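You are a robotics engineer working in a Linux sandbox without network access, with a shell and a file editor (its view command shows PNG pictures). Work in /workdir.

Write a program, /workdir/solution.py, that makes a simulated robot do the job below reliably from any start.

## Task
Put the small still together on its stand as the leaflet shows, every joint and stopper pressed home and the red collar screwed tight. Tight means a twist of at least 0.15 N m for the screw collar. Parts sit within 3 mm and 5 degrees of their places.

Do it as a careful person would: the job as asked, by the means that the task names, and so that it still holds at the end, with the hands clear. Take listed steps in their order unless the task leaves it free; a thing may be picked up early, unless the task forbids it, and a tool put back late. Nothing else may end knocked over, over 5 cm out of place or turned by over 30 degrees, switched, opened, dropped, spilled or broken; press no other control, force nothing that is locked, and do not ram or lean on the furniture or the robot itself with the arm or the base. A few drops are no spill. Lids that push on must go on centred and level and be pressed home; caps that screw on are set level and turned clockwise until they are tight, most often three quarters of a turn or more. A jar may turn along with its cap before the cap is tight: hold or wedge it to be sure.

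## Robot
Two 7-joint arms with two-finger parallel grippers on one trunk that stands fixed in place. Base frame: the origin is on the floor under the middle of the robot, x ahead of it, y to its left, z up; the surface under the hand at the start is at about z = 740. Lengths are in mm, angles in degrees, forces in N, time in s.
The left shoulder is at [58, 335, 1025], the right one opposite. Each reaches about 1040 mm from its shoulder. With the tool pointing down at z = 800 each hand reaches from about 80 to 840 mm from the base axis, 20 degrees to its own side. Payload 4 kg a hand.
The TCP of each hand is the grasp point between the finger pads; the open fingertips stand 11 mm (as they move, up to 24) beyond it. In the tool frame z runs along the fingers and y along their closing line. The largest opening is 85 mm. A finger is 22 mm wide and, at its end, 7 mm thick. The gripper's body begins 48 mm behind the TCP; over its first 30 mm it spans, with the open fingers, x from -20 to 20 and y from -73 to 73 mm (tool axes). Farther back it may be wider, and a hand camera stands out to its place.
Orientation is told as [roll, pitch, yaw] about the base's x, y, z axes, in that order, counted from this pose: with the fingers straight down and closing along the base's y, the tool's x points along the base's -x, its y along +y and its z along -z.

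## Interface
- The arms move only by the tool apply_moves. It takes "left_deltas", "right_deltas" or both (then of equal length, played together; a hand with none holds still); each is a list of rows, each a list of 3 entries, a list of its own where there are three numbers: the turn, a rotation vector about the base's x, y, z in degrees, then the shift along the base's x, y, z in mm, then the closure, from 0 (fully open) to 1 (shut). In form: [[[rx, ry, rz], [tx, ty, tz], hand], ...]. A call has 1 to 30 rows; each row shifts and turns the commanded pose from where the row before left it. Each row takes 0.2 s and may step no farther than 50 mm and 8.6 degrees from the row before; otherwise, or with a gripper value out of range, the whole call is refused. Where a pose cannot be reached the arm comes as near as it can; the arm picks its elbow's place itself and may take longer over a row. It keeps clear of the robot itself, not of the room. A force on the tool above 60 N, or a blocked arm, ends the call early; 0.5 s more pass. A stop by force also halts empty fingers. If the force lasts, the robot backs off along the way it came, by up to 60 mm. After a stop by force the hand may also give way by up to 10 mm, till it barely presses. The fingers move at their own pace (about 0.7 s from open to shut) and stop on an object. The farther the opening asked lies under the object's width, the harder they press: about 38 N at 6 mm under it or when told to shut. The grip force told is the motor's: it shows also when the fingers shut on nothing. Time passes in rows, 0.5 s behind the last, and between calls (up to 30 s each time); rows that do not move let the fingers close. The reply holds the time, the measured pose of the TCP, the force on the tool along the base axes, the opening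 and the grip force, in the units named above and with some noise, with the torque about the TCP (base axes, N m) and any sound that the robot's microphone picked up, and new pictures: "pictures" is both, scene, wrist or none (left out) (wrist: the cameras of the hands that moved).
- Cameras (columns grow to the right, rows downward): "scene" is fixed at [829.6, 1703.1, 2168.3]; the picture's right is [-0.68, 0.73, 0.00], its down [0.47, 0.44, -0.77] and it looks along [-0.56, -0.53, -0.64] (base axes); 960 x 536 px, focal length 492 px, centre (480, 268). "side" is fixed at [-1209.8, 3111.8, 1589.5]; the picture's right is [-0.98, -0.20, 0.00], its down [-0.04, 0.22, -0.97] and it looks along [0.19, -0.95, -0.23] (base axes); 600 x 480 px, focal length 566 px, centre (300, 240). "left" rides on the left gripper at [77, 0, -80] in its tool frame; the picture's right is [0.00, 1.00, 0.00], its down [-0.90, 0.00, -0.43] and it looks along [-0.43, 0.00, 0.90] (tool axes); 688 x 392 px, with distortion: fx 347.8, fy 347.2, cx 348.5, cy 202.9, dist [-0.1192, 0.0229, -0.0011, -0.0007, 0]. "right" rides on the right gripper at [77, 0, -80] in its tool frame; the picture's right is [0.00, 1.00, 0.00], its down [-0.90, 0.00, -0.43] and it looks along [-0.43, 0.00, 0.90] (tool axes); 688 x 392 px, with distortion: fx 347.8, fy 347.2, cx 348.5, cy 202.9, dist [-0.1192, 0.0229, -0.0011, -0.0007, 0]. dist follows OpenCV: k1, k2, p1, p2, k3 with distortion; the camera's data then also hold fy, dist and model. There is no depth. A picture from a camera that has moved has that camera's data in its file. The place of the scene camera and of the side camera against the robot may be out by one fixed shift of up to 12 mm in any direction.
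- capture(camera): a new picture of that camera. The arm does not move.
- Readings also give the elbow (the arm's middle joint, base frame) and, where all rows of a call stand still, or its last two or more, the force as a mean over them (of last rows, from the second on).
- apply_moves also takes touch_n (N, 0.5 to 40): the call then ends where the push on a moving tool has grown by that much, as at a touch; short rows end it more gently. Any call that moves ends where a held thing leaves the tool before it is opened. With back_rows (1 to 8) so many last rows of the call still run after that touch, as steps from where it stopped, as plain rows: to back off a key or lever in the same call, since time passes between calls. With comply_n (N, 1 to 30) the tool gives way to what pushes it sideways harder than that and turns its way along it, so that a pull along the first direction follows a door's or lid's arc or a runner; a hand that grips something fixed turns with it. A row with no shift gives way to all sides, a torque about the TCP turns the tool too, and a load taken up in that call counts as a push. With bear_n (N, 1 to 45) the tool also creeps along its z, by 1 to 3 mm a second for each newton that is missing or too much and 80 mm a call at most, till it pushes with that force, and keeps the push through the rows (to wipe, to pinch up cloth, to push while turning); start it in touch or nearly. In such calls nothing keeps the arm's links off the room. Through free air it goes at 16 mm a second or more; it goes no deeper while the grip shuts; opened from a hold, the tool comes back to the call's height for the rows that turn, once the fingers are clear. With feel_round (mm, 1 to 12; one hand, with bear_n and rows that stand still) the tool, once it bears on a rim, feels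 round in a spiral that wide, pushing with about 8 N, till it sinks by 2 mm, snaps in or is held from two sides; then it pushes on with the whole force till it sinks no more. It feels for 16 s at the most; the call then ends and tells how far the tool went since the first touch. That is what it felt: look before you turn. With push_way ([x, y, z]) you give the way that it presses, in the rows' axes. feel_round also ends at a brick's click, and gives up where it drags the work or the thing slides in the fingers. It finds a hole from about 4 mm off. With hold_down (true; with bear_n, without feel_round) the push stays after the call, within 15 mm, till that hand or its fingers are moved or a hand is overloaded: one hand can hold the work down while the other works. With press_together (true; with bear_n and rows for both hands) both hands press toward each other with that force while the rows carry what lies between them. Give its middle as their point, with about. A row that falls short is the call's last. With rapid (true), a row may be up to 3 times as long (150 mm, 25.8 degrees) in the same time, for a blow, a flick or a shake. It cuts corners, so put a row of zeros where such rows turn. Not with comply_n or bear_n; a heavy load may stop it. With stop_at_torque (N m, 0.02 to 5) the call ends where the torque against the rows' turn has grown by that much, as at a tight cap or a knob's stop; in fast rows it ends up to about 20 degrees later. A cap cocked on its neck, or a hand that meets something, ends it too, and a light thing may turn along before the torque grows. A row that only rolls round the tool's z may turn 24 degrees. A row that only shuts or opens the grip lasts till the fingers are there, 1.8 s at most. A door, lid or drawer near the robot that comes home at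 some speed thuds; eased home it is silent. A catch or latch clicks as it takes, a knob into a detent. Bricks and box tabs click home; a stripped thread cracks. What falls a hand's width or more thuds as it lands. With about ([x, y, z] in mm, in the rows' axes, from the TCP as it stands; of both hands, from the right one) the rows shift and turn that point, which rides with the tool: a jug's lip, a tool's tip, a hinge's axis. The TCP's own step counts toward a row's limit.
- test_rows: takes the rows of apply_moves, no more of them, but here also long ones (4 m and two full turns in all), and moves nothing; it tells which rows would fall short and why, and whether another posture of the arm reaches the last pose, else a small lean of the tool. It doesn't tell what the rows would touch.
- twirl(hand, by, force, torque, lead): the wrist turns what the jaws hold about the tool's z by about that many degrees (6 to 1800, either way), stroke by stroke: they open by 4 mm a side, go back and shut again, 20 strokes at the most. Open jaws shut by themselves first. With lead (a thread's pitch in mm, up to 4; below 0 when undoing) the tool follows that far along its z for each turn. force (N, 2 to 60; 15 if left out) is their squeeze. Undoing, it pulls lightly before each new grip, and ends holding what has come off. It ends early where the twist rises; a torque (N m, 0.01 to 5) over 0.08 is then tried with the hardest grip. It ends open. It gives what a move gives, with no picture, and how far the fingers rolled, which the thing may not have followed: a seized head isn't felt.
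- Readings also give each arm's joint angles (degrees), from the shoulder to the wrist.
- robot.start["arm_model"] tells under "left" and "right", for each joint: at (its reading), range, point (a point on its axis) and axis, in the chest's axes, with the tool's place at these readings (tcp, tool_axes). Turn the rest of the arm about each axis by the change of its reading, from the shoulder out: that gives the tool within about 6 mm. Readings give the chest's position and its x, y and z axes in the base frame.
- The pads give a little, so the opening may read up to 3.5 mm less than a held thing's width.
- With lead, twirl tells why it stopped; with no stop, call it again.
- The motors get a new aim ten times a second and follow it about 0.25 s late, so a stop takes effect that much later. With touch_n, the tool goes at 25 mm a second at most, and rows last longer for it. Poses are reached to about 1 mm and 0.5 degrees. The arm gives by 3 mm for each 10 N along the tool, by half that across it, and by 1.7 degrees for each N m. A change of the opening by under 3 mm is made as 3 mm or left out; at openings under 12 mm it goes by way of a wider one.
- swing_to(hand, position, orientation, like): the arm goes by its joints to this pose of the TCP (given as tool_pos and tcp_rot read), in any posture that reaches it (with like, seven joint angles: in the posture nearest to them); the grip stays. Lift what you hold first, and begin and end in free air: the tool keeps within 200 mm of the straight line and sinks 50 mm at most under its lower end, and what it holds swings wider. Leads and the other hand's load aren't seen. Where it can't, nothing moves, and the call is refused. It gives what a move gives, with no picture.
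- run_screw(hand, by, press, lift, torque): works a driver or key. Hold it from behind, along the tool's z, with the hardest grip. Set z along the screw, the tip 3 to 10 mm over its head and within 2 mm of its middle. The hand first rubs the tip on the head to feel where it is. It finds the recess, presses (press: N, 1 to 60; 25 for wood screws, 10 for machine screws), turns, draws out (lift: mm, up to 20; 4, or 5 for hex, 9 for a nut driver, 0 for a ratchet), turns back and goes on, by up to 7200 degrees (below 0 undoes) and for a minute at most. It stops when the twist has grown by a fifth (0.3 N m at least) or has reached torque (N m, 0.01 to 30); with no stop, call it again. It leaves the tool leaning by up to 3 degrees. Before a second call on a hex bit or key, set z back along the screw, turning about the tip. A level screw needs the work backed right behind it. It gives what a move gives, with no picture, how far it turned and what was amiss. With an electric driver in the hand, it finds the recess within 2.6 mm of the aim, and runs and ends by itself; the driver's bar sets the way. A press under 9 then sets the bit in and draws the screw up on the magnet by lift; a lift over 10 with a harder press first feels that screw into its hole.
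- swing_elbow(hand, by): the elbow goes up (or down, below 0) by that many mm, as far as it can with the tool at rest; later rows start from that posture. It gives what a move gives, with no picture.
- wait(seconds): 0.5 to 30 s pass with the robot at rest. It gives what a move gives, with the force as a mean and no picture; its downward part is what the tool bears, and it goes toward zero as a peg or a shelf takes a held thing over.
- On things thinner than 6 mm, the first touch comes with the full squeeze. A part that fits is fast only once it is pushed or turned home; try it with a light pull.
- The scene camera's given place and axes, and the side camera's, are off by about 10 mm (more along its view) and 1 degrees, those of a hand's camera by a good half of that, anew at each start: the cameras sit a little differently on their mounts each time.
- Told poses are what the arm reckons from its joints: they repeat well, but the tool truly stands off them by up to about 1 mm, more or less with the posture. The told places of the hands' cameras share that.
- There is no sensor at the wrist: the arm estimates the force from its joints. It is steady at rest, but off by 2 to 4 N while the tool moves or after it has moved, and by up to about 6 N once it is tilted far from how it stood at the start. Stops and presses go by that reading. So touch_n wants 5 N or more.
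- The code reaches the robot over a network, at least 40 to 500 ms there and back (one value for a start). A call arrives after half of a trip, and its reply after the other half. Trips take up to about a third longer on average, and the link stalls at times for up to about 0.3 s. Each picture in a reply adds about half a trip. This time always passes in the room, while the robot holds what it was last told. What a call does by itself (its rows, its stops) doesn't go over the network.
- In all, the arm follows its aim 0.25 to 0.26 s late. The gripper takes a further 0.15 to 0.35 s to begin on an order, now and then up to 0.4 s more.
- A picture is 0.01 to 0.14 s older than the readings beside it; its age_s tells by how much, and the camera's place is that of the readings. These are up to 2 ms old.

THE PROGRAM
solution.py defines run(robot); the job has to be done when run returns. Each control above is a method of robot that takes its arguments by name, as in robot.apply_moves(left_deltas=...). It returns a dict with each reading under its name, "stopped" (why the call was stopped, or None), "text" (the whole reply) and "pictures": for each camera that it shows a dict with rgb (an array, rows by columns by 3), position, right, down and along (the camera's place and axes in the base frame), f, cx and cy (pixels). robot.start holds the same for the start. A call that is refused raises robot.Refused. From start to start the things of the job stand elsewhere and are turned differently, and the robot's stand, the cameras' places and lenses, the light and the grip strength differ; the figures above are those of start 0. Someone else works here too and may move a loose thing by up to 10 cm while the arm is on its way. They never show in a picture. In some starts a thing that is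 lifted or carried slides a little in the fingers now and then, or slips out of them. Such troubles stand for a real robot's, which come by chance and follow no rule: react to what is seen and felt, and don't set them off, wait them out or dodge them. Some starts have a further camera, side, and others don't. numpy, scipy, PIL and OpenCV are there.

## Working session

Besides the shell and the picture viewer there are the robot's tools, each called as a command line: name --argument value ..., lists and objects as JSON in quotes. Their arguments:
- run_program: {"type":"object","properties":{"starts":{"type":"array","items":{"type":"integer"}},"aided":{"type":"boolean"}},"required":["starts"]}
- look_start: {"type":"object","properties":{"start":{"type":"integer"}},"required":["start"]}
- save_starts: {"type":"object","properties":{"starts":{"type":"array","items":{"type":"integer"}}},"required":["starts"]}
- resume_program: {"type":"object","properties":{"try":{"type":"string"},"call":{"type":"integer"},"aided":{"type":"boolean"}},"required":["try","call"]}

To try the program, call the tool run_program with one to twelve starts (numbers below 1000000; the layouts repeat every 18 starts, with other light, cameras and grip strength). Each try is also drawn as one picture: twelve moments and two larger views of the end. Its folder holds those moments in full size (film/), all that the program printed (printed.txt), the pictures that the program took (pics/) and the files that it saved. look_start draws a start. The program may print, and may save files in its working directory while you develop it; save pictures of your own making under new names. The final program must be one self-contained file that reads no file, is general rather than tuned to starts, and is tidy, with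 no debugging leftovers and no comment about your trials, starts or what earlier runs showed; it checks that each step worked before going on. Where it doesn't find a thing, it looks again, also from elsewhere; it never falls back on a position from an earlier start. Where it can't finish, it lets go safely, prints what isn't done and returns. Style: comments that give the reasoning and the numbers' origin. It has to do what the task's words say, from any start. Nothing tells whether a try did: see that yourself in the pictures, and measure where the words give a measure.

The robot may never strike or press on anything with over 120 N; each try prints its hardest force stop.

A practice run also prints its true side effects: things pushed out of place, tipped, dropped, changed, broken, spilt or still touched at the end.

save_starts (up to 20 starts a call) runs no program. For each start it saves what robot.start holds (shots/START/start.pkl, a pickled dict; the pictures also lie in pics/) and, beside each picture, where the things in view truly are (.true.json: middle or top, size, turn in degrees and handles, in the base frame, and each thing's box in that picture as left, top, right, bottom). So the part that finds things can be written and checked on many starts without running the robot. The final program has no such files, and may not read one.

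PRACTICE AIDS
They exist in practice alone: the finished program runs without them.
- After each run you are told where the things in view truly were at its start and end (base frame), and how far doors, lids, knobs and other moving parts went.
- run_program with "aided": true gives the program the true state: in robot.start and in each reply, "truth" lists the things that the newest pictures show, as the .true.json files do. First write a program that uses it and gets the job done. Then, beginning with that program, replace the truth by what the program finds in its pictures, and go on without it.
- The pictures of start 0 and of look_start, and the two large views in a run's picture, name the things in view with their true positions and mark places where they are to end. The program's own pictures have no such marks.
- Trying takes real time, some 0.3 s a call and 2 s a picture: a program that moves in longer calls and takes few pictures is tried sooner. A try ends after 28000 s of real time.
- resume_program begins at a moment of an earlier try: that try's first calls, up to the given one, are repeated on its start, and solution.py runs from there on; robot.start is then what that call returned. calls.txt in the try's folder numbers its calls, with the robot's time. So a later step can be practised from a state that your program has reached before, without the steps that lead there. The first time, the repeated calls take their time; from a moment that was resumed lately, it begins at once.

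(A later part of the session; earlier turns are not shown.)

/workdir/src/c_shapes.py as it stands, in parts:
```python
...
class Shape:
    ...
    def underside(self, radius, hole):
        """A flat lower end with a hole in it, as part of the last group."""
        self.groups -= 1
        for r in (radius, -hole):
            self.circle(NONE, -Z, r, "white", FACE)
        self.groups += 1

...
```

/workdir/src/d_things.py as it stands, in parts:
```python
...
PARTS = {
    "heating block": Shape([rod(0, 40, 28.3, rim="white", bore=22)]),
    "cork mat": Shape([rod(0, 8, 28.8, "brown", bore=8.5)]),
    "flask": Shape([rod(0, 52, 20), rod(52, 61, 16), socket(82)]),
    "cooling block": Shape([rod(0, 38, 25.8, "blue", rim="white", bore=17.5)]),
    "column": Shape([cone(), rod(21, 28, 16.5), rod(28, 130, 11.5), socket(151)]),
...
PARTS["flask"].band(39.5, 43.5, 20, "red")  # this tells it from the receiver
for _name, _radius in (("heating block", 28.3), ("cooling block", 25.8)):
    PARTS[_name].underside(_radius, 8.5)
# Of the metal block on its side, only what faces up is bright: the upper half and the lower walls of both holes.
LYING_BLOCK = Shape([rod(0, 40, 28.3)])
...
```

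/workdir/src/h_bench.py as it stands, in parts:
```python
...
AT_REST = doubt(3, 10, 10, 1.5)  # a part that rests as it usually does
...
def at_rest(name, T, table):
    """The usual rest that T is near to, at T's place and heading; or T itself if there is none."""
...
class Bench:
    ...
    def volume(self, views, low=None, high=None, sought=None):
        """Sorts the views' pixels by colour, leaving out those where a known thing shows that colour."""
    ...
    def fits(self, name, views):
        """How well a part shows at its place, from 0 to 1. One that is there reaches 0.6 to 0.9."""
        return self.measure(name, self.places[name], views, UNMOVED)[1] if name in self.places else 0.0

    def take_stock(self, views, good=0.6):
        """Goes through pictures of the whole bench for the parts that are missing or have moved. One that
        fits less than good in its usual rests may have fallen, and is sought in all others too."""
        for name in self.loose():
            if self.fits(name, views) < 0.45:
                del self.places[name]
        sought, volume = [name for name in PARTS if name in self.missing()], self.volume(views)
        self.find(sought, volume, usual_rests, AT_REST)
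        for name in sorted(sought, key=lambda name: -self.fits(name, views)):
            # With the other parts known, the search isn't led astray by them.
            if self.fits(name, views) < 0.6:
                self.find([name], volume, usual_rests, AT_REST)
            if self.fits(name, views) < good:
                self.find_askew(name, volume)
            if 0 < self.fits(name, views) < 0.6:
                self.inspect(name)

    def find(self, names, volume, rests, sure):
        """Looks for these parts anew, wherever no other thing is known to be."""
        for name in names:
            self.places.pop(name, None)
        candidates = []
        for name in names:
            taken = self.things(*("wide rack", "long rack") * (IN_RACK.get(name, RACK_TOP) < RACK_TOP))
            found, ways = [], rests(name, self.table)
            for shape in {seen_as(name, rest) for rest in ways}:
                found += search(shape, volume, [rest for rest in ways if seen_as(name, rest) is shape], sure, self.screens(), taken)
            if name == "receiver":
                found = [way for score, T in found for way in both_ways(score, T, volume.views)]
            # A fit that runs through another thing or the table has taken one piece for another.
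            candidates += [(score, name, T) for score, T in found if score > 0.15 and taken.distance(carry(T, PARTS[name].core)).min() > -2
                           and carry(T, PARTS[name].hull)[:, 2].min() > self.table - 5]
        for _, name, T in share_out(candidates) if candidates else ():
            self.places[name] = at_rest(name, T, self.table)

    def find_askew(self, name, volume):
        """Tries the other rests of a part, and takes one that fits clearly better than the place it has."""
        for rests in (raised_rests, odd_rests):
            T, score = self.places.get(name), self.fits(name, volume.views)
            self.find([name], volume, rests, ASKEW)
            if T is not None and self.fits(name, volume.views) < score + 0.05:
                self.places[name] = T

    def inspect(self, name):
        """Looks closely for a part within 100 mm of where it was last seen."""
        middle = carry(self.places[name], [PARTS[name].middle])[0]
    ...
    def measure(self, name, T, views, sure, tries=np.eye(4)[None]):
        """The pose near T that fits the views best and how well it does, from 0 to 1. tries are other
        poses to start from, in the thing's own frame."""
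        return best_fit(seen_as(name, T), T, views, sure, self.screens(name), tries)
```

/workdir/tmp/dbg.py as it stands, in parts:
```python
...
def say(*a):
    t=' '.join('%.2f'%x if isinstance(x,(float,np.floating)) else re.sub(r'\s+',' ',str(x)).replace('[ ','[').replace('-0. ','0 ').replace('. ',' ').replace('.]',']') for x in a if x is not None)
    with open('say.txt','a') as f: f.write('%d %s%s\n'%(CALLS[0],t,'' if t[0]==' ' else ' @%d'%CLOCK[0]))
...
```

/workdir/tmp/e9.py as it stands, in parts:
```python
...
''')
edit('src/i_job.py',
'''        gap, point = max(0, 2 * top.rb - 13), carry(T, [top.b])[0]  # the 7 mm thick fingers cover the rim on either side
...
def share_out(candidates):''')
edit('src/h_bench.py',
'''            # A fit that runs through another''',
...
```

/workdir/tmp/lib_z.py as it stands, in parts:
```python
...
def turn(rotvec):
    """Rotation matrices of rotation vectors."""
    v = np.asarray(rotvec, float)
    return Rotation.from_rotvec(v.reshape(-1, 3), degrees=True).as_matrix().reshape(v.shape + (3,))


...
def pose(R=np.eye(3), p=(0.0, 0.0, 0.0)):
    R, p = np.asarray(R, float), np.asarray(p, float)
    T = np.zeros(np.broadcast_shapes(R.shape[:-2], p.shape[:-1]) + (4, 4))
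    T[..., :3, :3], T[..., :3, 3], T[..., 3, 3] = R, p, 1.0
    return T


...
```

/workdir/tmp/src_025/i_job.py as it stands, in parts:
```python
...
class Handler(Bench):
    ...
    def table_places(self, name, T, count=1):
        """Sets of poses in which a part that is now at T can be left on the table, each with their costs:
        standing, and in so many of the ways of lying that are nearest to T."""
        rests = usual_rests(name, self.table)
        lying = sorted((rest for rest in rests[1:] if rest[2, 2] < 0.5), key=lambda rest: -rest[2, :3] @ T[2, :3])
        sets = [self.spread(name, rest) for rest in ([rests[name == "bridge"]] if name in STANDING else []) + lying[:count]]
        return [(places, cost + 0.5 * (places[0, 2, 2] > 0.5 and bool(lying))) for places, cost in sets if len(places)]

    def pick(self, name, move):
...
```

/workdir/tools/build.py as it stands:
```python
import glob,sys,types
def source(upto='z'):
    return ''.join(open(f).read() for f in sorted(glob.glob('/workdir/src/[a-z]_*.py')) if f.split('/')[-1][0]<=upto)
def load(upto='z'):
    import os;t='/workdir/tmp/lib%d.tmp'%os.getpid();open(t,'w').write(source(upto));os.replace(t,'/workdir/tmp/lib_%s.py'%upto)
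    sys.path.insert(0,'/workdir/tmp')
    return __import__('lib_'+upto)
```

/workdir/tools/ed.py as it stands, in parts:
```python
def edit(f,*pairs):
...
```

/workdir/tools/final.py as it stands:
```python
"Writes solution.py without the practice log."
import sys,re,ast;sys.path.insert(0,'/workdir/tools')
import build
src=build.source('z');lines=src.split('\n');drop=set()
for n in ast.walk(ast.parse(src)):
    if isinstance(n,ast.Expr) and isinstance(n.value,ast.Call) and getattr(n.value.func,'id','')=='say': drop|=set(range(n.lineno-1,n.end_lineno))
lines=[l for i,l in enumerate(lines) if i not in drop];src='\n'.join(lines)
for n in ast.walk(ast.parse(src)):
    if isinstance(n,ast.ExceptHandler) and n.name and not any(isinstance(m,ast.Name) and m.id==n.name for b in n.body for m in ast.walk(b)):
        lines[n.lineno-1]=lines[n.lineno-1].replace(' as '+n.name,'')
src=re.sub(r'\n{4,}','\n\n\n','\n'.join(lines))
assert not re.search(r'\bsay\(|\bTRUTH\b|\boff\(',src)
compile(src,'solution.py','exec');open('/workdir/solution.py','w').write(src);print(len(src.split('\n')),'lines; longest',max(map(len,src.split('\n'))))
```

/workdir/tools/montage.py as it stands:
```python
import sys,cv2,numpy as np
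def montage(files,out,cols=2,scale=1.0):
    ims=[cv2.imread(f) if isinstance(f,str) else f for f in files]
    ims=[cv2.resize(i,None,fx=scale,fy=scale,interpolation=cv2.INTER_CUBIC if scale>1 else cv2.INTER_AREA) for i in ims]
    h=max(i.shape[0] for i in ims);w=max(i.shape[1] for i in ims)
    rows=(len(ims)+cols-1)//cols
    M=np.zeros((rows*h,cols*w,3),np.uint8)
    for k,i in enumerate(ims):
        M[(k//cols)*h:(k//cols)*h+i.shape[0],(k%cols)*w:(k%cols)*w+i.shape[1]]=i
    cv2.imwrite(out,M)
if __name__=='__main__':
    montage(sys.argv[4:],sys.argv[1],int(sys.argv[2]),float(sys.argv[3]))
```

```bash
cd /workdir && PYTHONPATH=tools python - <<'E'
from ed import edit
edit('src/h_bench.py','''            self.places[name] = at_rest(name, T, self.table)

    def find_askew''','''            self.places[name] = at_rest(name, T, self.table)
            if name in BLOCKS:
                self.either_end(name, volume.views)

    def either_end(self, name, views):
        """A block has the same outline when it is turned end for end; only its holes tell which way it is."""
        T, score = self.measure(name, self.places[name] @ pose(turn(180 * X), 2 * PARTS[name].middle), views, AT_REST)
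        say("  either end", name, self.fits(name, views), score)
        if score > max(0.6, self.fits(name, views) + 0.05):
            self.places[name] = at_rest(name, T, self.table)

    def find_askew''')
edit('src/d_things.py','''for _name, _radius in (("heating block", 28.3), ("cooling block", 25.8)):
    PARTS[_name].underside(_radius, 8.5)
''','''BLOCKS = ("heating block", "cooling block")
for _name in BLOCKS:
    PARTS[_name].underside(PARTS[_name].rods[0].ra, 8.5)
''')
edit('src/i_job.py','''        lying = sorted((rest for rest in rests[1:] if rest[2, 2] < 0.5), key=lambda rest: -rest[2, :3] @ T[2, :3])
''','''        lying = sorted((rest for rest in rests[1:] if rest[2, 2] < 0.5), key=lambda rest: -rest[2, :3] @ T[2, :3])
        # A block could roll away, so one that is still upright is never laid on its side.
        lying = [] if name in BLOCKS and T[2, 2] > 0.5 else lying
''')
E
grep -n "middle" src/c_shapes.py | head; sed -n 400,699p src/i_job.py
```

```text
133:        self.middle = (self.hull.min(0) + self.hull.max(0)) / 2 if len(rods) else np.zeros(3)
166:            middle, run = np.array([sx * half_x, sy * half_y, z]), np.array([sy * (half_x - 6), sx * (half_y - 6), 0])
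167:            self.line(middle - run, middle + run, Z, (sx, sy, 0), edge, round(np.linalg.norm(run) / 6))
                          room_for(hand_balls(opening), ways[:, 2:], PARTS["column"].solids.at(self.places["column"]), 20).min(1))
        cost = np.where(room > 1, (20 - room) / 8 + 20 * tilt_cost(T[:, 2, 2]) + 2 * (rise < 28), np.inf)
        found = [arm.reach(ways, Solids.union([self.room, self.things()])) for arm in arms]
        costs = np.array([cost + strain + np.abs(q - arm.q).max(1) / 100 + shun_right * (arm.sign < 0) for arm, (q, strain) in zip(arms, found)])
        a, k = np.unravel_index(np.argmin(costs), costs.shape)
        say("  over", arms[a].side, costs[a, k], angle_between(T[k, :3, 2], -Z), room[k])
        if not np.isfinite(costs[a, k]):
            raise NoWay("no hand can get over that part of the still")
        arms[a].set_gap(opening)
        self.go(arms[a], ways[k])
        return arms[a], T[k]

    def face_tower(self):
        """Turns the cold tower by its top socket toward where the side arm points away from the hot one.
        Tells whether it was seen to stand so already."""
        names, foot = [name for name in TOWER if name in self.fitted], self.tower_foot()
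        top = PARTS[names[:3][-1]].rods[2].b
        points = np.concatenate([carry(self.places[name], PARTS[name].marks) for name in names[1:]])
        views = self.look(self.placer.other, points, 2, *names)
        if not self.sight_tower(views):
            raise Trouble("the cold tower can't be made out")
        self.sight_side_arm(views)
        angle = wrap(-90 - heading(self.tower_foot()[:3, 0]))
        if abs(angle) < 2.5:
            return True
        leaning = carry(self.places[names[:3][-1]], [top])[0]
        point = np.append(foot[:2, 3], leaning[2] - 14)
        opening = 38 + 2 * np.linalg.norm(leaning[:2] - point[:2])
        arm, T = self.over(point, 24.6, opening, (0,), angle)
        arm.settle(T)
        arm.set_gap(10)
        for share in (0.5, 1):
            arm.move(T @ spin(-share * angle), step=9)
        self.move_tower(self.tower_foot() @ spin(angle))
        self.release(arm, opening)
        self.placer = arm
        return False

    def locate(self, step):
        """Looks for a fitted part on its seat, on the way down to it or cocked in its mouth. Gives its pose, or None."""
        name, T, shape = step.name, self.places[step.name], PARTS[step.name]
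        high, sure = pose(p=np.outer(np.arange(0, min(step.depth, 30) + 1, 5.0), Z)), doubt(1.5, 3, 2, 2)
        found, score = self.measure(name, T, [self.view(self.placer)], sure, high)
        say("  after", score, found[:3, 3] - T[:3, 3], angle_between(found[:3, 2], Z), off(name, found))
        # From above, a height is hard to tell, and a cocked bush looks much like a level one.
        if score < 0.45 or found[2, 3] - T[2, 3] > 4 or name == "bush":
            views = self.look(self.placer.other, carry(T, shape.marks), 3, name, step.base)
            aside = self.measure(name, T, views, sure, high)
            # From one of these tilts to the next, the part's corners move by 3 mm, which the fit can bridge.
            tilts = np.degrees(np.arange(3.0, 10, 3) / np.linalg.norm(shape.hull - shape.middle, axis=1).max())
            R = turn(np.multiply.outer(tilts, level(np.arange(0, 360, 45.0)))).reshape(-1, 3, 3)
            # A wide part that has missed its peg leans away from it.
            away = np.multiply.outer((0, 8, 16) if name in SQUAT else (0,), unit(R[:, :, 2] * (1, 1, 0)) + Z / 4)
            cocked = self.measure(name, T, views, ASKEW, pose(R, 5.5 * Z - 3 * R[:, :, 2] + away).reshape(-1, 4, 4))
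            say("  after", aside[1], aside[0][:3, 3] - T[:3, 3], angle_between(aside[0][:3, 2], Z), off(name, aside[0]), cocked[1], angle_between(cocked[0][:3, 2], Z), off(name, cocked[0]))
            aside = cocked if cocked[1] > aside[1] + 0.1 else aside
            found, score = aside if aside[1] > 0.3 else (found, score)
        return found if score > 0.3 else None

    def lost(self, name, T=None):
        """Counts a part that isn't on its seat as loose again, at T if that is known, and gives the Trouble that says so."""
        self.fitted.remove(name)
        if T is None:
            self.inspect(name)
        else:
            self.places[name] = T
        self.inspected = name
        return Trouble(f"the {name} didn't stay in its place")

    def press_on(self, step, T, force, x=0.0):
        """Presses with the fingertips on the top of the leg at x of the part, which is at T or lower. Gives how
        far above its seat they then felt it to be."""
        top = max((r for r in PARTS[step.name].rods if r.a[0] == r.b[0] == x), key=lambda r: r.b[2])
        gap, point = max(0, 2 * top.rb - 13), carry(T, [top.b])[0]  # the 7 mm thick fingers cover the rim on either side
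        seated = carry(self.places[step.name], [top.b])[0, 2]
        high = max(0, point[2] - seated)
        arm, tool = self.over(np.append(point[:2], seated + high), gap, gap, (0, 8, -8, 16, -16))
        tool = shifted(tool, (min(top.rb, 11) * abs(tool[2, 0]) - high) * Z)
        arm.settle(shifted(tool, (high + 10) * Z))
        arm.press(force, max(self.lower(arm, tool, -8), 0) + 4)
        left, self.placer = arm.T[2, 3] - tool[2, 3], arm
        say("  pressed on", left)
        arm.back_off(self.world(arm))
        if left < -6.5:
            raise self.lost(step.name)
        return left

    def take_hold(self, names, arms, others=Solids()):
        """Grips the first of these fitted parts that one of the arms can get at, and gives that arm."""
        for name in names:
            T = self.places[name]
            if move := self.planner(name, Solids.union([self.things(name), others]), arms).move(T, T[None], 0):
                break
        else:
            raise NoWay(f"the {names[0]} can't be held")
        arm, tool = move.arm, T @ move.grasp.T
        say("  holder", name, arm.side, move.cost, angle_between(tool[:3, 2], -Z), move.grasp.T[:3, 3], move.grasp.width, tool[:3, 1])
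        arm.set_gap(move.grasp.opening)
        self.go(arm, pick_way(tool)[:5], make_room=arm.other in arms)
        if not all(arm.move(tool, step=3, touch=10) for _ in range(3)):
            arm.set_gap(max(0, move.grasp.width - SQUEEZE[name]))
        say("  grip", arm.gap, arm.force)
        if abs(arm.gap - move.grasp.width) > 4:
            self.release(arm, move.grasp.opening)
            raise Trouble(f"the fingers didn't get hold of the {name}")
        return arm

    def tighten(self, T):
        """One hand screws the collar at T down, while the other keeps the still from turning along, which would
        tip the cold tower over. Tells whether the collar took the torque twice."""
        point, stops = carry(T, [(0, 0, 4)])[0], 0
        # The bridge is free to be held only from the right.
        arm, tool = self.over(point, 26, 46, (0,), shun_right=10)
        # The turning fingers sweep 60 mm round the point, and the camera 105 mm.
        arm.claim = Solids.union(Solids.cylinder(point + up * Z, point + 400 * Z, radius) for up, radius in ((-8, 60), (85, 105)))
        # The bridge gives a lever; the column is held by friction alone.
        holder = self.take_hold(("bridge", "column"), [arm.other], Solids.union([arm.solids(), arm.claim]))
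        try:
            seen, score = self.measure("collar", T, [self.view(arm)], doubt(0.3, 1, 2, 0.3))
            say("  collar", score, seen[:3, 3] - T[:3, 3], off("collar", seen))
            x, y, top = tool[:3, 3] + (seen - T)[:3, 3] * (score > 0.3) * (1, 1, 0)
            for _ in range(8):
                # Each call leaves the tool a little askew.
                arm.settle(pose(frame(-Z, arm.T[:3, 0]), (x, y, np.clip(arm.T[2, 3], top - 7.5, top))))
                reply = arm.call("twirl", hand=arm.side, by=450, force=25, torque=TIGHT, lead=PITCH)
                arm.closure, self.screwed = 1 - arm.gap / OPEN, self.screwed + abs(reply["fingers rolled"])
                say("  twirl", arm.T[:3, 3] - (x, y, top), reply["fingers rolled"], reply["strokes"], reply["stopped"], arm.other.force)
                stops = stops + 1 if "twist" in (reply["stopped"] or "") else 0
                if stops > 1 and abs(reply["fingers rolled"]) < 45:
                    return True
            return False
        finally:
            for hand in (arm, holder):
                self.release(hand, min(hand.gap + 10, OPEN))

    def secure(self, step):
        """Does the next thing that a fitted part needs, and tells whether it is all done."""
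        name, snaps = step.name, self.placer.snaps
        if name not in self.home:
            T = self.locate(step)
            if T is None and name in (*SQUAT, "gauze", "collar"):
                raise self.lost(name)
            if T is not None and (angle_between(T[:3, 2], Z) > 15 or name in SQUAT and np.linalg.norm((T - self.places[name])[:2, 3]) > 5):
                raise self.lost(name, T)
            # Any other part that doesn't show is felt for.
            T = shifted(self.places[name], max(5, min(step.depth, 20)) * Z) if T is None else T
            left = T[2, 3] - self.places[name][2, 3]
            if name == "collar":
                # A collar that has jammed takes the torque as well; if that comes early, its height is felt.
                home = self.tighten(T) and (self.screwed > 1000 or self.press_on(step, self.places[name], 0) < 1.5)
            elif step.press:
                self.press_on(step, T, 36, SPAN * (name == "bridge"))
                home = self.placer.snaps > snaps
            else:
                # A slight tilt of the small bush doesn't show, so it is always pressed level.
                home = left < 4 and name != "bush" or self.press_on(step, T, 15) < 2.5
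            if not home:
                raise Trouble(f"the {name} isn't home")
            self.home.add(name)
        return name not in ("adaptor", "drying tube") or self.face_tower()

    def nudge(self, names, error, times=1.0):
        """Takes one of these fitted parts, which stand off their places by the pose error, and takes that back
        so many times over."""
        places = dict(self.places)
        self.places.update({name: error @ places[name] for name in names})
        try:
            self.placer = arm = self.take_hold(names, self.arms)
        finally:
            self.places = places
        arm.move(between(arm.T, inverse(error) @ arm.T, times), step=1)
        self.release(arm, arm.gap + 10)

    def true_up(self, slack):
        """Pressing the plug and the stopper home turns the cold tower and draws the whole still toward it, each
        by up to 4 mm. Tells whether both are within about that many mm; else it puts one of them right."""
        steps = [step for step in STEPS if step.name in ("plug", "stopper", "collar")]
        seats = np.array([self.seat(step) for step in steps])
        views = self.look(self.placer.other, seats[:, :3, 3] + 15 * Z, 3, "plug", "stopper", "collar", "bridge", "drying tube", "thermometer")
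        fits = [self.measure(step.name, T, views, IN_STILL, pose(p=3 * ASIDES)) for step, T in zip(steps, seats)]
        say("  still", *(x for step, (T, score), seat in zip(steps, fits, seats) for x in (score, T[:3, 3] - seat[:3, 3], off(step.name, T))))
        if min(score for _, score in fits) < 0.15:
            raise Trouble("the finished still can't be made out")
        plug, stopper, collar = (T[:3, 3] for T, _ in fits)
        drawn, axis = (stopper + collar - seats[1:, :3, 3].sum(0))[1] / 2, pose(p=stopper)
        say("  true up", drawn, (plug - stopper)[0])
        if abs(plug - stopper)[0] > slack:
            self.nudge(("drying tube", "plug"), axis @ spin(heading(plug - stopper) + 90) @ inverse(axis))
        elif abs(drawn) > slack + 0.8:
            # Under its own weight the still settles 1 to 2 mm that way, and it springs back by a third of a push.
            self.nudge(("bridge",), pose(p=drawn * Y), 1.5)
        else:
            return True
        return False

    def advance(self, step):
        """Does the next thing that brings this step's part nearer to its seat."""
        name = step.name
        for arm in self.arms:
            if arm.holds:
                self.put_down(arm)
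        if name in self.missing() or self.missing() - self.unfound:
            self.take_stock(self.survey())
            self.unfound = self.missing()
            if name in self.unfound:
                raise Trouble(f"the {name} wasn't found")
        lifted = shifted(self.places[name], np.outer(np.arange(6, BACK, 4), Z))
        falling = shifted(self.seat(step), np.outer(np.arange(0, step.depth + HOVER, 5), Z))
        if self.set_aside(self.near(name, falling, 6) + self.near(name, lifted, -1)):
            return
        move, final = self.plan(step)
        if not move:
            # In the open and off its head there are more ways to take it; else its neighbours have to make room.
            T = self.places[name]
            awkward = T[2, 2] < -0.5 or room_for(part_balls(name), T, self.things(name), 90) < 80
            if not self.set_aside([name] * bool(awkward) + self.near(name, np.array([T, self.seat(step)]), 90)):
                self.inspect(name)
                raise Trouble(f"no way was found to take the {name}")
            return
        say(name, move.arm.side, final, move.cost, move.goal[:3, 3], heading(move.goal[:3, 0]), "tilts", angle_between((self.places[name] @ move.grasp.T)[:3, 2], -Z), angle_between((move.goal @ move.grasp.T)[:3, 2], -Z))
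        self.pick(name, move)
        if final:
            self.add(step, move)
        else:
            self.put_down(move.arm, move)

    def attempt(self, step):
        """Advances a part that isn't fitted. From above, one that lies in or on its seat is hard to tell from the
        part under it; so where it was there, or is nowhere else, a trouble has it sought and felt for there next."""
        name, seat = step.name, self.seat(step)
        there = name in self.places and np.linalg.norm((self.places[name] - seat)[:3, 3]) < 25
        try:
            self.advance(step)
        except Trouble:
            if (there or name in self.unfound) and name not in (*self.fitted, *(arm.holds for arm in self.arms)):
                self.places[name] = seat
                self.fitted.append(name)
            raise

    def do(self, step):
        troubles = []
        for _ in range(16):
            try:
                if step.name not in self.fitted:
                    self.attempt(step)
                elif self.secure(step):
                    return
            except Trouble as trouble:
                say("!!", trouble)
                troubles.append(trouble)
                if len(troubles) > 6:
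                    break
        raise troubles[-1] if troubles else Trouble(f"the {step.name} couldn't be fitted")

    def finish(self):
        # The pictures are good to 1 mm and the still settles back a little, so each try asks for less.
        for slack in (1.5, 1.8, 2.1, 2.5, 3.0):
            with contextlib.suppress(Trouble):
                if self.true_up(slack):
                    return
        raise Trouble("the still wasn't seen to stand true")

    def prepare(self):
        """Takes stock, and moves the parts that would be walled in later."""
        for tries_left in (2, 1, 0):
            try:
                self.get_to_know()
                break
            except Trouble as trouble:
                say("!!", trouble)
                if not tries_left:
                    raise
        for name in self.cornered():
            with contextlib.suppress(Trouble):
                if name in self.places and not any(arm.holds for arm in self.arms):
                    self.set_aside([name])

    def stand_back(self):
        """Puts down what a hand still holds and takes both hands away from the work."""
        for arm in self.arms:
            for _ in range(3):
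                with contextlib.suppress(Trouble):
                    if arm.holds:
                        self.put_down(arm)
                    self.park(arm)
                    break


def run(robot):
    job = Job(robot)
    try:
        job.prepare()
        for step in STEPS:
            job.do(step)
        job.finish()
        print("The still is built.")
    except Exception as trouble:  # whatever it is, the hands are to end empty and clear
        say(__import__("traceback").format_exc()[-900:])
        left = [step.name for step in STEPS if step.name not in job.home]
        print(f"Stopped: {trouble}. Not done: {', '.join([*left, 'setting the still true'])}.")
```

```bash
cd /workdir && cat tmp/t33.py; cat tools/common.py | head -40; cat tools/fake.py | head -80
```

```text
import sys;sys.path.insert(0,'/workdir/tools')
from common import *
for run in SURVEYS:
    b,V,TR=load_survey(run);b.arms=[]
    for n in PARTS: b.places.pop(n,None)
    t=time.time();b.take_stock(V,0.35);bad=[]
    for n in PARTS:
        tr=TR.get(TRUE[n])
        if n not in b.places: bad.append((n,'missing'))
        elif tr and np.linalg.norm(carry(b.places[n],[PARTS[n].middle])[0]-tr['centre'])>4: bad.append((n,(carry(b.places[n],[PARTS[n].middle])[0]-tr['centre']).round()))
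    print(run,bad,b.weak,'bush %.2f'%b.fits('bush',V),round(time.time()-t),flush=True)
import os
os.environ['OPENBLAS_NUM_THREADS']='1';os.environ['OMP_NUM_THREADS']='1'
import sys,pickle,glob,time
sys.path.insert(0,'/workdir/tools')
import build
globals().update({k:v for k,v in vars(build.load(os.environ.get('UPTO','z'))).items() if not k.startswith('__')})
from montage import montage
np.set_printoptions(precision=2,suppress=True,linewidth=190)
LOGS={int(f.split('start')[1].split('/')[0]):f for f in glob.glob('/workdir/runs/00[56]*/log.pkl')}
def overlay(view,items,scale=2,reach=2,box=None,gain=1.0):
    im=np.clip(cv2.resize(view.rgb[...,::-1],None,fx=scale,fy=scale,interpolation=cv2.INTER_CUBIC)*gain,0,255).astype(np.uint8)
    for shape,T in items:
        e=find_edges(shape,T[None],view,reach)
        uv=view.project(e.points[0])[0];a=e.agreement(1.5)[0]
        for p,s,w in zip(uv,e.shows[0],a):
            if s: cv2.circle(im,tuple(np.round(((p+0.5)*scale-0.5)*16).astype(int)),16,(0,255,0) if w>0.5 else (0,0,255),-1,cv2.LINE_AA,4)
    if box is not None:
        c,half,size=box;uv,_,px=view.project(np.array(c,float));h=half/px*scale;uv=(uv+0.5)*scale-0.5;s=size/(2*h)
        im=cv2.warpAffine(im,np.array([[s,0,size/2-s*uv[0]],[0,s,size/2-s*uv[1]]]),(size,size),flags=cv2.INTER_LINEAR)
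    return im
def bench(c=(570,0)): return Solids.box((c[0]-320,c[1]-603,700),(c[0]+440,c[1]+600,738))
TRUE={"heating block":"heating block","cork mat":"cork mat","flask":"boiling flask","cooling block":"cooling block","column":"fractionating column","receiver":"graduated receiver","gauze":"copper gauze roll","adaptor":"vent adaptor","sleeve":"lagging sleeve","condenser":"coil condenser","drying tube":"drying tube","bridge":"still bridge","plug":"vent plug","bush":"sealing bush","stopper":"joint stopper","collar":"screw collar","thermometer":"stem thermometer"}
def truth_of(s):
    import json
    T={}
    for f in glob.glob(f'/workdir/shots/{s}/pics/*.true.json'):
        for t in json.load(open(f))['things']: T[t['name']]=t
    if s in LOGS: T.update(pickle.load(open(LOGS[s],'rb'))[1])
    return T
def load_run(s):
    log,TR=pickle.load(open(LOGS[s],'rb'));eyes={k:Eye() for k in SIDES};E,P=pickle.load(open('/workdir/tmp/fix.pkl','rb'))[s]
    for k,(m,sh) in zip(SIDES,E): eyes[k].mount,eyes[k].shift=m,sh+[0,0,0.7]
    V=[View(e['pic'],eyes[e['side']],e['gap']) for e in log]
    for v,e in zip(V,log): v.tag=e['tag']
    return V,truth_of(s)
def load_view(f,eyes={}):
    d=pickle.load(open(f,'rb'));v=View.__new__(View);e=eyes.setdefault((os.path.dirname(f),d['side']),Eye());e.mount,e.shift=d['mount'],d['shift']
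    v.rgb,v.lens,v.told,v.gap,v.eye,v.grey,v.d=cv2.imdecode(d['jpg'],1),d['lens'],d['told'],d['gap'],e,d.get('grey',e.grey),d;v.other_arm=Solids();return v
def views_of(run,*calls):
    run=glob.glob('/workdir/runs/'+run+'*')[0] if not os.path.isdir('/workdir/runs/'+run) else '/workdir/runs/'+run
"A robot without physics or pictures, to catch errors in the planning and bookkeeping."
import sys;sys.path.insert(0,'/workdir/tools')
import os
os.environ['OPENBLAS_NUM_THREADS']='1'
import build,pickle,time,numpy as np,re
np.set_printoptions(precision=1,suppress=True,linewidth=200)
L=build.load('x');globals().update({k:v for k,v in vars(L).items() if k[0]!='_'})
VERBOSE='-v' in sys.argv
def say(*a):
    if VERBOSE or not str(a[0]).startswith('  ') or 'cornered' in str(a[0]): print(' '.join('%.1f'%x if isinstance(x,(float,np.floating)) else str(x) for x in a if x is not None),flush=True)
L.say=say;L.off=lambda *a:None;L.TRUTH={}
class Fake:
    class Refused(Exception): pass
    def __init__(s,n):
        s.start=pickle.load(open(f'/workdir/shots/{n}/start.pkl','rb'));s.r=dict(s.start);s.kin={k:Kinematics(s.start,k) for k in SIDES};s.t=0;s.calls=0;s.pics=0;s.job=None;s.width={k:0 for k in SIDES}
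        for k in SIDES: s.put(k,np.array(s.r[k+'_joint angles']))
    def put(s,k,q):
        T=s.kin[k].forward(q)[0];s.r.update({k+'_joint angles':q,k+'_tool_pos':T[:3,3],k+'_tcp_rot':told_angles(T),'stopped':None,'text':''});s.calls+=1;return dict(s.r)
    def swing_to(s,hand,position,orientation,like):
        T=pose(Rotation.from_euler('xyz',orientation,degrees=True).as_matrix()@TOOL_DOWN,position);q=s.kin[hand].follow(np.array(like),T)[0]
        s.t+=1.2+np.abs(q-s.r[hand+'_joint angles']).max()/28;return s.put(hand,q)
    def apply_moves(s,left_deltas=None,right_deltas=None,**o):
        k='left' if left_deltas else 'right';q=np.array(s.r[k+'_joint angles']);T=s.kin[k].forward(q)[0];assert len(left_deltas or right_deltas)<=30
        for r,t,c in left_deltas or right_deltas:
            assert np.linalg.norm(t)<=50 and np.linalg.norm(r)<=8.6
            T=pose(turn(r)@T[:3,:3],T[:3,3]+t);q,ok=s.kin[k].follow(q,T);s.t+=0.2
            if not ok: print('!! row falls short',k,q)
        g=85*(1-c)
        if g>s.width[k]+1 and s.job.arms[k=='right'].holds is None and s.r[k+'_finger_gap']==s.width[k]: s.width[k]=0
        s.r[k+'_finger_gap']=max(g,s.width[k]);s.r[k+'_grip_force']=30*(s.width[k]>g);s.t+=0.7;return s.put(k,q)
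    def twirl(s,hand,**k): return {**s.put(hand,np.array(s.r[hand+'_joint angles'])),'stopped':'twist','fingers rolled':3,'strokes':1}
def poses_of(n):
    return dict(pickle.load(open('/workdir/tmp/poses2.pkl','rb'))[n])
def play(n):
    r=Fake(n);j=r.job=Job(r);F=poses_of(n)
    j.places={k:(at_rest(k,T,F['stand'][2,3]) if k in PARTS else T) for k,T in F.items() if T is not None};j.room=room_round(F['stand'][:3,3])
    def view(a): r.pics+=1;return type('V',(),{'eye':a.eye})
    Arm.view=view;L.best_fit=lambda shape,T,*a,**k:(T,0.8);Arm.press=lambda a,*x:setattr(a,"heard",a.heard+1)
    lower=Job.lower
    def l2(arm,T,*a,**k):
        h=lower(j,arm,T,*a,**k)
        if h<0: arm.move(T);h=0
        return h
    j.lower=l2;j.get_to_know=lambda:None;j.inspect=lambda name:None
    pick=Job.pick
    def p2(s,name,move):
        move.arm.set_gap(move.grasp.opening);r.width[move.arm.side]=move.grasp.width
        try: pick(s,name,move)
        except Trouble: r.width[move.arm.side]=0;raise
    sg=Arm.set_gap
    def th(names,arms,*o):
        def sg2(a,gap):
            sg(a,gap)
        plan=Planner.move
        def mv(pl,*a,**k):
            m=plan(pl,*a,**k)
            if m: j._m=m
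            return m
        Planner.move=mv
        def sg2(a,gap):
            if hasattr(j,'_m') and a is j._m.arm and gap<j._m.grasp.width: r.width[a.side]=j._m.grasp.width
            sg(a,gap)
        Arm.set_gap=sg2
        try: return Job.take_hold(j,names,arms,*o)
        finally: Planner.move=plan;Arm.set_gap=sg;j.__dict__.pop('_m',None)
    j.take_hold=th
    rel=Job.release
    def r2(arm,opening):
        r.width[arm.side]=0;rel(j,arm,opening)
    j.release=r2
    j.pick=lambda name,move:p2(j,name,move)
    return r,j
if __name__=='__main__':
  for n in [int(a) for a in sys.argv[1:] if a[0]!='-']:
    r,j=play(n);t0=time.time();print('== layout',n);j.prepare()
    for st in STEPS:
        try: j.do(st)
        except Trouble as e:
            print('!!',st.name,repr(e));j.places[st.name]=j.seat(st);j.fitted.append(st.name)
            for a in j.arms: a.holds=None;r.width[a.side]=0
```

```bash
cd /workdir && (timeout 500 python tmp/t33.py > tmp/t33.out 2>&1 &) ; timeout 250 python tmp/u12.py 0; timeout 250 python tmp/u12.py 1; cat tmp/t33.out
```

```text
Traceback (most recent call last):
  File "/workdir/tmp/u12.py", line 9, in <module>
    t=V[-1].d['truth'][TRUE[n]];b.take_stock(V);T=b.places.get(n)
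                                ~~~~~~~~~~~~^^^
  File "/workdir/tmp/lib_z.py", line 1640, in take_stock
    self.find(sought, volume, usual_rests, AT_REST)
    ~~~~~~~~~^^^^^^^^^^^^^^^^^^^^^^^^^^^^^^^^^^^^^^
  File "/workdir/tmp/lib_z.py", line 1668, in find
    self.either_end(name, volume.views)
    ~~~~~~~~~~~~~~~^^^^^^^^^^^^^^^^^^^^
  File "/workdir/tmp/lib_z.py", line 1673, in either_end
    say("  either end", name, self.fits(name, views), score)
    ^^^
NameError: name 'say' is not defined
Traceback (most recent call last):
  File "/workdir/tmp/u12.py", line 9, in <module>
    t=V[-1].d['truth'][TRUE[n]];b.take_stock(V);T=b.places.get(n)
                                ~~~~~~~~~~~~^^^
  File "/workdir/tmp/lib_z.py", line 1640, in take_stock
    self.find(sought, volume, usual_rests, AT_REST)
    ~~~~~~~~~^^^^^^^^^^^^^^^^^^^^^^^^^^^^^^^^^^^^^^
  File "/workdir/tmp/lib_z.py", line 1668, in find
    self.either_end(name, volume.views)
    ~~~~~~~~~~~~~~~^^^^^^^^^^^^^^^^^^^^
  File "/workdir/tmp/lib_z.py", line 1673, in either_end
    say("  either end", name, self.fits(name, views), score)
    ^^^
NameError: name 'say' is not defined
```

```bash
cd /workdir && pkill -f t33.py; sed -i 's/^from montage import montage/from montage import montage\nimport builtins;builtins.say=lambda *a:print(*[("%.2f"%x if isinstance(x,float) else x) for x in a],end=";")/' tools/common.py && (timeout 500 python tmp/t33.py > tmp/t33.out 2>&1 &) ; sleep 3; cd /workdir; timeout 250 python tmp/u12.py 0; timeout 250 python tmp/u12.py 1; cat tmp/t33.out
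```

```text
  either end heating block 0.56 0.57;  either end heating block 0.56 0.57;  either end heating block 0.31 0.50;  either end heating block 0.31 0.26;200 854 heating block [414.0, 445.0, 768.0] 90 -95.0 (array([413., 445., 768.]), 90, np.float64(0.56)) -6 ['heating block'] close 0.56 flipped 0.7 0.57
  either end heating block 0.71 0.70;204 508 heating block [463.0, 74.0, 768.0] 91 79.0 (array([464.,  73., 768.]), 90, np.float64(0.71)) 171 [] close 0.75 flipped 0.61 0.7
  either end heating block 0.72 0.64;210 635 heating block [554.0, 298.0, 769.0] 90 114.0 (array([553., 298., 768.]), 90, np.float64(0.72)) 24 [] close 0.67 flipped 0.58 0.64
  either end cooling block 0.55 0.85;213 866 cooling block [713.0, -569.0, 759.0] 180 -10.0 (array([ 713., -570.,  759.]), 179, np.float64(0.85)) -87 [] close 0.74 flipped 0.47 0.56
  either end cooling block 0.65 0.51;  either end cooling block 0.65 0.51;203 374 cooling block [548.0, 26.0, 787.0] 90 16.0 (array([549.,  26., 788.]), 91, np.float64(0.65)) -74 [] 
  either end heating block 0.75 0.59;204 215 heating block [421.0, 108.0, 760.0] 0 -116.0 (array([421., 108., 760.]), 0, np.float64(0.75)) 179 [] 
  either end heating block 0.75 0.74;204 262 heating block [481.0, 68.0, 769.0] 90 84.0 (array([482.,  68., 768.]), 90, np.float64(0.75)) 174 [] close 0.63 flipped 0.57 0.74
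  either end heating block 0.70 0.63;210 579 heating block [554.0, 298.0, 769.0] 90 114.0 (array([554., 298., 768.]), 90, np.float64(0.7)) 24 [] close 0.67 flipped 0.59 0.63
  either end heating block 0.47 0.81;203 577 heating block [426.0, 91.0, 760.0] 180 -155.0 (array([427.,  91., 759.]), 179, np.float64(0.81)) -76 [] close 0.74 flipped 0.43 0.47
  either end cooling block 0.50 0.81;203 316 cooling block [396.0, 92.0, 759.0] 180 93.0 (array([397.,  93., 758.]), 180, np.float64(0.81)) 130 [] close 0.72 flipped 0.46 0.49
  either end heating block 0.71 0.50;203 520 heating block [514.0, 62.0, 760.0] 0 -56.0 (array([516.,  62., 760.]), 0, np.float64(0.71)) 120 [] 
  either end cooling block 0.69 0.55;  either end cooling block 0.69 0.56;209 673 cooling block [568.0, -146.0, 781.0] 1 -17.0 (array([ 567., -146.,  781.]), 1, np.float64(0.69)) -115 [] 
  either end heating block 0.86 0.65;  either end cooling block 0.82 0.71;010_start0 [('gauze', array([-1.,  1., -4.]))] ['condenser'] bush 0.70 18
  either end heating block 0.82 0.64;  either end cooling block 0.78 0.66;010_start12 [] [] bush 0.75 14
  either end heating block 0.77 0.65;  either end cooling block 0.80 0.75;010_start13 [('gauze', array([-1.,  1., -4.]))] ['condenser'] bush 0.74 17
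```

```bash
cd /workdir && PYTHONPATH=tools python - <<'E'
from ed import edit
edit('src/h_bench.py','''        if score > max(0.6, self.fits(name, views) + 0.05):
''','''        # On its head it fits better by 0.3; on its side the holes show less.
        if score > max(0.6, self.fits(name, views) + 0.04 + 0.11 * abs(T[2, 2])):
''','''            if 0 < self.fits(name, views) < 0.6:
                self.inspect(name)
''','''            if name in self.places and (self.fits(name, views) < 0.6 or name in BLOCKS and self.places[name][2, 2] < 0.5):
                self.inspect(name)
''')
E
(timeout 400 python tools/fake.py 5 > tmp/fake5.out 2>&1 &); sleep 170; cat tmp/t33.out; tail -30 tmp/fake5.out
```

```text
  either end heating block 0.86 0.65;  either end cooling block 0.82 0.71;010_start0 [('gauze', array([-1.,  1., -4.]))] ['condenser'] bush 0.70 18
  either end heating block 0.82 0.64;  either end cooling block 0.78 0.66;010_start12 [] [] bush 0.75 14
  either end heating block 0.77 0.65;  either end cooling block 0.80 0.75;010_start13 [('gauze', array([-1.,  1., -4.]))] ['condenser'] bush 0.74 17
  either end heating block 0.81 0.66;  either end cooling block 0.80 0.69;010_start8 [('gauze', array([-2., -0., -4.]))] ['gauze'] bush 0.71 16
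  either end heating block 0.81 0.64;  either end cooling block 0.78 0.67;015_start19 [] [] bush 0.73 17
  either end heating block 0.85 0.64;  either end cooling block 0.80 0.68;015_start20 [('gauze', array([ 2.,  0., -4.]))] [] bush 0.69 18
  either end heating block 0.84 0.69;  either end cooling block 0.84 0.72;015_start21 [('gauze', array([ 1., -0., -4.]))] [] bush 0.77 17
  either end heating block 0.83 0.64;  either end cooling block 0.77 0.64;015_start25 [('drying tube', array([-3., -0.,  3.]))] [] bush 0.65 20
  either end cooling block 0.81 0.72;  either end heating block 0.81 0.67;015_start26 [] ['gauze'] bush 0.69 19
  either end heating block 0.84 0.69;  either end cooling block 0.76 0.65;015_start27 [] [] bush 0.74 20
  either end heating block 0.78 0.62;  either end cooling block 0.73 0.66;015_start28 [] [] bush 0.64 19
  either end heating block 0.88 0.63;  either end cooling block 0.78 0.72;015_start31 [] [] bush 0.71 19
  either end heating block 0.79 0.65;  either end cooling block 0.75 0.67;015_start32 [('gauze', array([-1., -0., -4.]))] [] bush 0.73 18
== layout 5
  cornered? heating block 0.2 0.2
  cornered? cork mat 4.0 4.0
  cornered? flask 0.5 0.5
  cornered? cooling block 0.2 0.2
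  cornered? column 1.2 1.2
  cornered? condenser 1.3 1.3
  cornered? bridge 1.3 1.3
heating block left True 0.1 [595.1 121.1 762.1] -45.0 tilts 0.0 0.0
cork mat right True 3.8 [595.1   1.1 762.1] -135.0 tilts 0.0 0.0
flask left True 0.7 [595.1 121.1 776.1] 150.0 tilts 0.0 0.0
cooling block right True 0.1 [595.1   1.1 770.1] 75.0 tilts 0.0 0.0
column left True 2.9 [595.1 121.1 837.1] -90.0 tilts 17.0 75.0
receiver right True 0.6 [595.1   1.1 784.1] 0.0 tilts 0.0 0.0
gauze left True 3.6 [595.1 121.1 911.6] -30.0 tilts 15.0 15.0
adaptor right False 7.4 [386.2 -84.3 752.6] 30.0 tilts 30.0 30.0
adaptor right True 4.4 [595.1   1.1 831.1] -165.0 tilts 30.0 60.0
sleeve left True 0.9 [595.1 121.1 865.1] 30.0 tilts 0.0 0.0
condenser right True 3.4 [595.1   1.1 871.1] -0.0 tilts 46.9 45.0
drying tube right True 3.7 [595.1 -43.9 871.1] 75.0 tilts 0.0 90.0
bridge left True 0.8 [595.1   1.1 959.6] 90.0 tilts 6.7 3.7
plug right True 5.2 [595.1 -43.9 930.1] 75.0 tilts 0.0 90.0
bush right True 6.1 [ 595.1  121.1 1034.6] 75.0 tilts 15.0 15.0
stopper right True 4.3 [ 595.1    1.1 1002.6] 90.0 tilts 3.0 75.0
collar right True 3.5 [ 595.1  121.1 1037.4] -75.0 tilts 30.0 30.0
thermometer right True 1.7 [ 595.1  121.1 1002.9] 120.0 tilts 30.0 30.0
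true_up False
true_up False
true_up True
robot 1382 s, 622 calls, 119 pics, cpu 111
```

```bash
cd /workdir && python tools/final.py && cp -r src tmp/src_026 && cp solution.py tmp/final_026.py && (python -m pyflakes solution.py 2>/dev/null || true) && sed -n 1,180p solution.py && grep -n -i -E "trial|practice|earlier|start [0-9]|seed|debug|todo|open\(|pickle|truth" solution.py
```

```text
2416 lines; longest 147
"""Builds the small still of the leaflet on its stand.

Lengths are in mm, forces in N, angles in degrees. A pose is a 4 x 4 matrix in the base frame.
"""
import contextlib
import itertools
from dataclasses import dataclass, replace

import cv2
import numpy as np
from scipy.linalg import block_diag
from scipy.spatial.transform import Rotation

X, Y, Z = np.eye(3)
NONE = np.zeros(3)
SIDES = ("left", "right")


# ---------------------------------------------------------------- poses

def unit(v):
    v = np.asarray(v, float)
    return v / np.maximum(np.linalg.norm(v, axis=-1, keepdims=True), 1e-12)


def turn(rotvec):
    """Rotation matrices of rotation vectors."""
    v = np.asarray(rotvec, float)
    return Rotation.from_rotvec(v.reshape(-1, 3), degrees=True).as_matrix().reshape(v.shape + (3,))


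def turn_of(R):
    """Rotation vectors of rotation matrices."""
    R = np.asarray(R, float)
    return Rotation.from_matrix(R.reshape(-1, 3, 3)).as_rotvec(degrees=True).reshape(R.shape[:-1])


def pose(R=np.eye(3), p=(0.0, 0.0, 0.0)):
    R, p = np.asarray(R, float), np.asarray(p, float)
    T = np.zeros(np.broadcast_shapes(R.shape[:-2], p.shape[:-1]) + (4, 4))
    T[..., :3, :3], T[..., :3, 3], T[..., 3, 3] = R, p, 1.0
    return T


def spin(angle, axis=Z):
    return pose(turn(np.multiply.outer(angle, axis)))


def shifted(T, by):
    return pose(p=by) @ T


def inverse(T):
    R = np.swapaxes(T[..., :3, :3], -1, -2)
    return pose(R, -np.einsum("...ij,...j->...i", R, T[..., :3, 3]))


def carry(T, points):
    """Points (n x 3) moved by one pose or by each of many."""
    return np.asarray(points, float) @ np.swapaxes(T[..., :3, :3], -1, -2) + T[..., None, :3, 3]


def frame(z, x):
    """The rotation whose z is along z and whose x is as near to x as can be."""
    z = unit(z)
    y = unit(np.cross(z, x))
    return np.stack(np.broadcast_arrays(np.cross(y, z), y, z), -1)


def angle_between(a, b):
    return np.degrees(np.arccos(np.clip(np.sum(unit(a) * unit(b), -1), -1, 1)))


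def wrap(angle):
    return (np.asarray(angle) + 180.0) % 360.0 - 180.0


def heading(v):
    return np.degrees(np.arctan2(v[..., 1], v[..., 0]))


def level(angle):
    """The level unit vector with that heading."""
    a = np.radians(angle)
    return np.stack([np.cos(a), np.sin(a), 0 * a], -1)


# ---------------------------------------------------------------- arm kinematics

TOOL_DOWN = np.diag([-1.0, 1.0, -1.0])  # the tool's axes where roll, pitch and yaw read zero


def told_pose(reply, side):
    R = Rotation.from_euler("xyz", reply[side + "_tcp_rot"], degrees=True).as_matrix()
    return pose(R @ TOOL_DOWN, reply[side + "_tool_pos"])


def told_angles(T):
    """Roll, pitch and yaw of a tool pose, in a way that also holds at a pitch of 90 degrees."""
    R = T[:3, :3] @ TOOL_DOWN
    yaw = heading(R[:, 0])
    R = turn(-yaw * Z) @ R
    return [float(angle) for angle in (*np.degrees(np.arctan2([-R[1, 2], -R[2, 0]], [R[1, 1], R[0, 0]])), yaw)]


def axis_turn(axis, angle):
    K = np.cross(np.eye(3), axis)
    a = np.radians(angle)[..., None, None]
    return np.eye(3) + np.sin(a) * K + (1 - np.cos(a)) * (K @ K)


class Kinematics:
    """One arm as robot.start tells it, turned back to where all joints read zero (straight up)."""

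    def __init__(self, start, side):
        model = start["arm_model"][side]
        self.low, self.high = np.array(model["range"], float).T
        T = pose(np.array(start["chest axes"]).T, start["chest position"])
        self.points, self.axes = np.zeros((7, 3)), np.zeros((7, 3))
        for j, (point, axis, at) in enumerate(zip(model["point"], unit(model["axis"]), model["at"])):
            self.points[j], self.axes[j] = carry(T, [point])[0], T[:3, :3] @ axis
            R = turn(-at * axis)
            T = T @ pose(R, point - R @ point)
        self.tool = T @ pose(frame(model["tool_axes"][2], model["tool_axes"][0]), model["tcp"])
        self.shoulder = np.append(self.points[0, :2], self.points[1, 2])
        self.upper, self.fore, self.wrist = np.diff([*self.points[[1, 3, 5], 2], self.tool[2, 3]])
        self.signs = np.sign(self.axes.sum(1))

    def forward(self, q):
        """Tool poses, and a point on and the direction of every joint's axis."""
        R, t, points, axes = np.eye(3), np.zeros(q.shape[:-1] + (3,)), [], []
        for j in range(7):
            points.append(t + R @ self.points[j])
            R = R @ axis_turn(self.axes[j], q[..., j])
            t = points[-1] - R @ self.points[j]
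            axes.append(R @ self.axes[j])
        return pose(R, t) @ self.tool, np.stack(points, -2), np.stack(axes, -2)

    def follow(self, q, T, rounds=4):
        """Joint angles near q that reach T (damped Newton steps), and whether they do."""
        for i in range(rounds + 1):
            now, points, axes = self.forward(q)
            # Turns count at a lever of 300 mm, about the hand's length.
            miss = np.concatenate([T[..., :3, 3] - now[..., :3, 3],
                                   300 * np.radians(turn_of(T[..., :3, :3] @ np.swapaxes(now[..., :3, :3], -1, -2)))], -1)
            if i == rounds:
                return q, (np.linalg.norm(miss, axis=-1) < 1.0) & (self.slack(q) > 0)
            J = np.concatenate([np.cross(axes, now[..., None, :3, 3] - points), 300 * axes], -1)
            step = J @ np.linalg.solve(np.swapaxes(J, -1, -2) @ J + 16 * np.eye(6), miss[..., None])
            q = q + np.degrees(step[..., 0])

    def slack(self, q):
        """How far the nearest joint is from its end; a nearly straight elbow counts as an end."""
        return np.minimum(np.minimum(q - self.low, self.high - q).min(-1), q[..., 3] - 10)

    def postures(self, T, swivel, flip):
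        """Closed-form joint angles with the elbow turned by swivel from its highest place and the wrist
        bent to the side flip (+1 or -1). Offsets of up to 12 mm in the arm are left to follow()."""
        to_wrist = T[..., :3, 3] - self.wrist * T[..., :3, 2] - self.shoulder
        d = np.linalg.norm(to_wrist, axis=-1, keepdims=True)
        u = to_wrist / d
        along = (self.upper ** 2 - self.fore ** 2 + d ** 2) / (2 * d)
        out = np.sqrt(np.maximum(self.upper ** 2 - along ** 2, 1.0))
        up = unit(Z - u * u[..., 2:])
        s = np.radians(swivel)[..., None]
        elbow = along * u + out * (np.cos(s) * up + np.sin(s) * np.cross(u, up))
        R3 = frame(elbow, to_wrist - elbow)
        bend = angle_between(elbow, to_wrist - elbow)
        R7 = np.swapaxes(R3 @ axis_turn(Y, bend), -1, -2) @ T[..., :3, :3] @ self.tool[:3, :3].T

        def zyz(R, side):
            return [np.degrees(np.arctan2(side * R[..., 1, 2], side * R[..., 0, 2])),
                    side * np.degrees(np.arccos(np.clip(R[..., 2, 2], -1, 1))),
                    np.degrees(np.arctan2(side * R[..., 2, 1], -side * R[..., 2, 0]))]
        q = np.stack(np.broadcast_arrays(*zyz(R3, 1), bend, *zyz(R7, flip)), -1) * self.signs
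        return q, (d[..., 0] < self.upper + self.fore) & (self.slack(q) > 0)


# ---------------------------------------------------------------- solids and shapes
```

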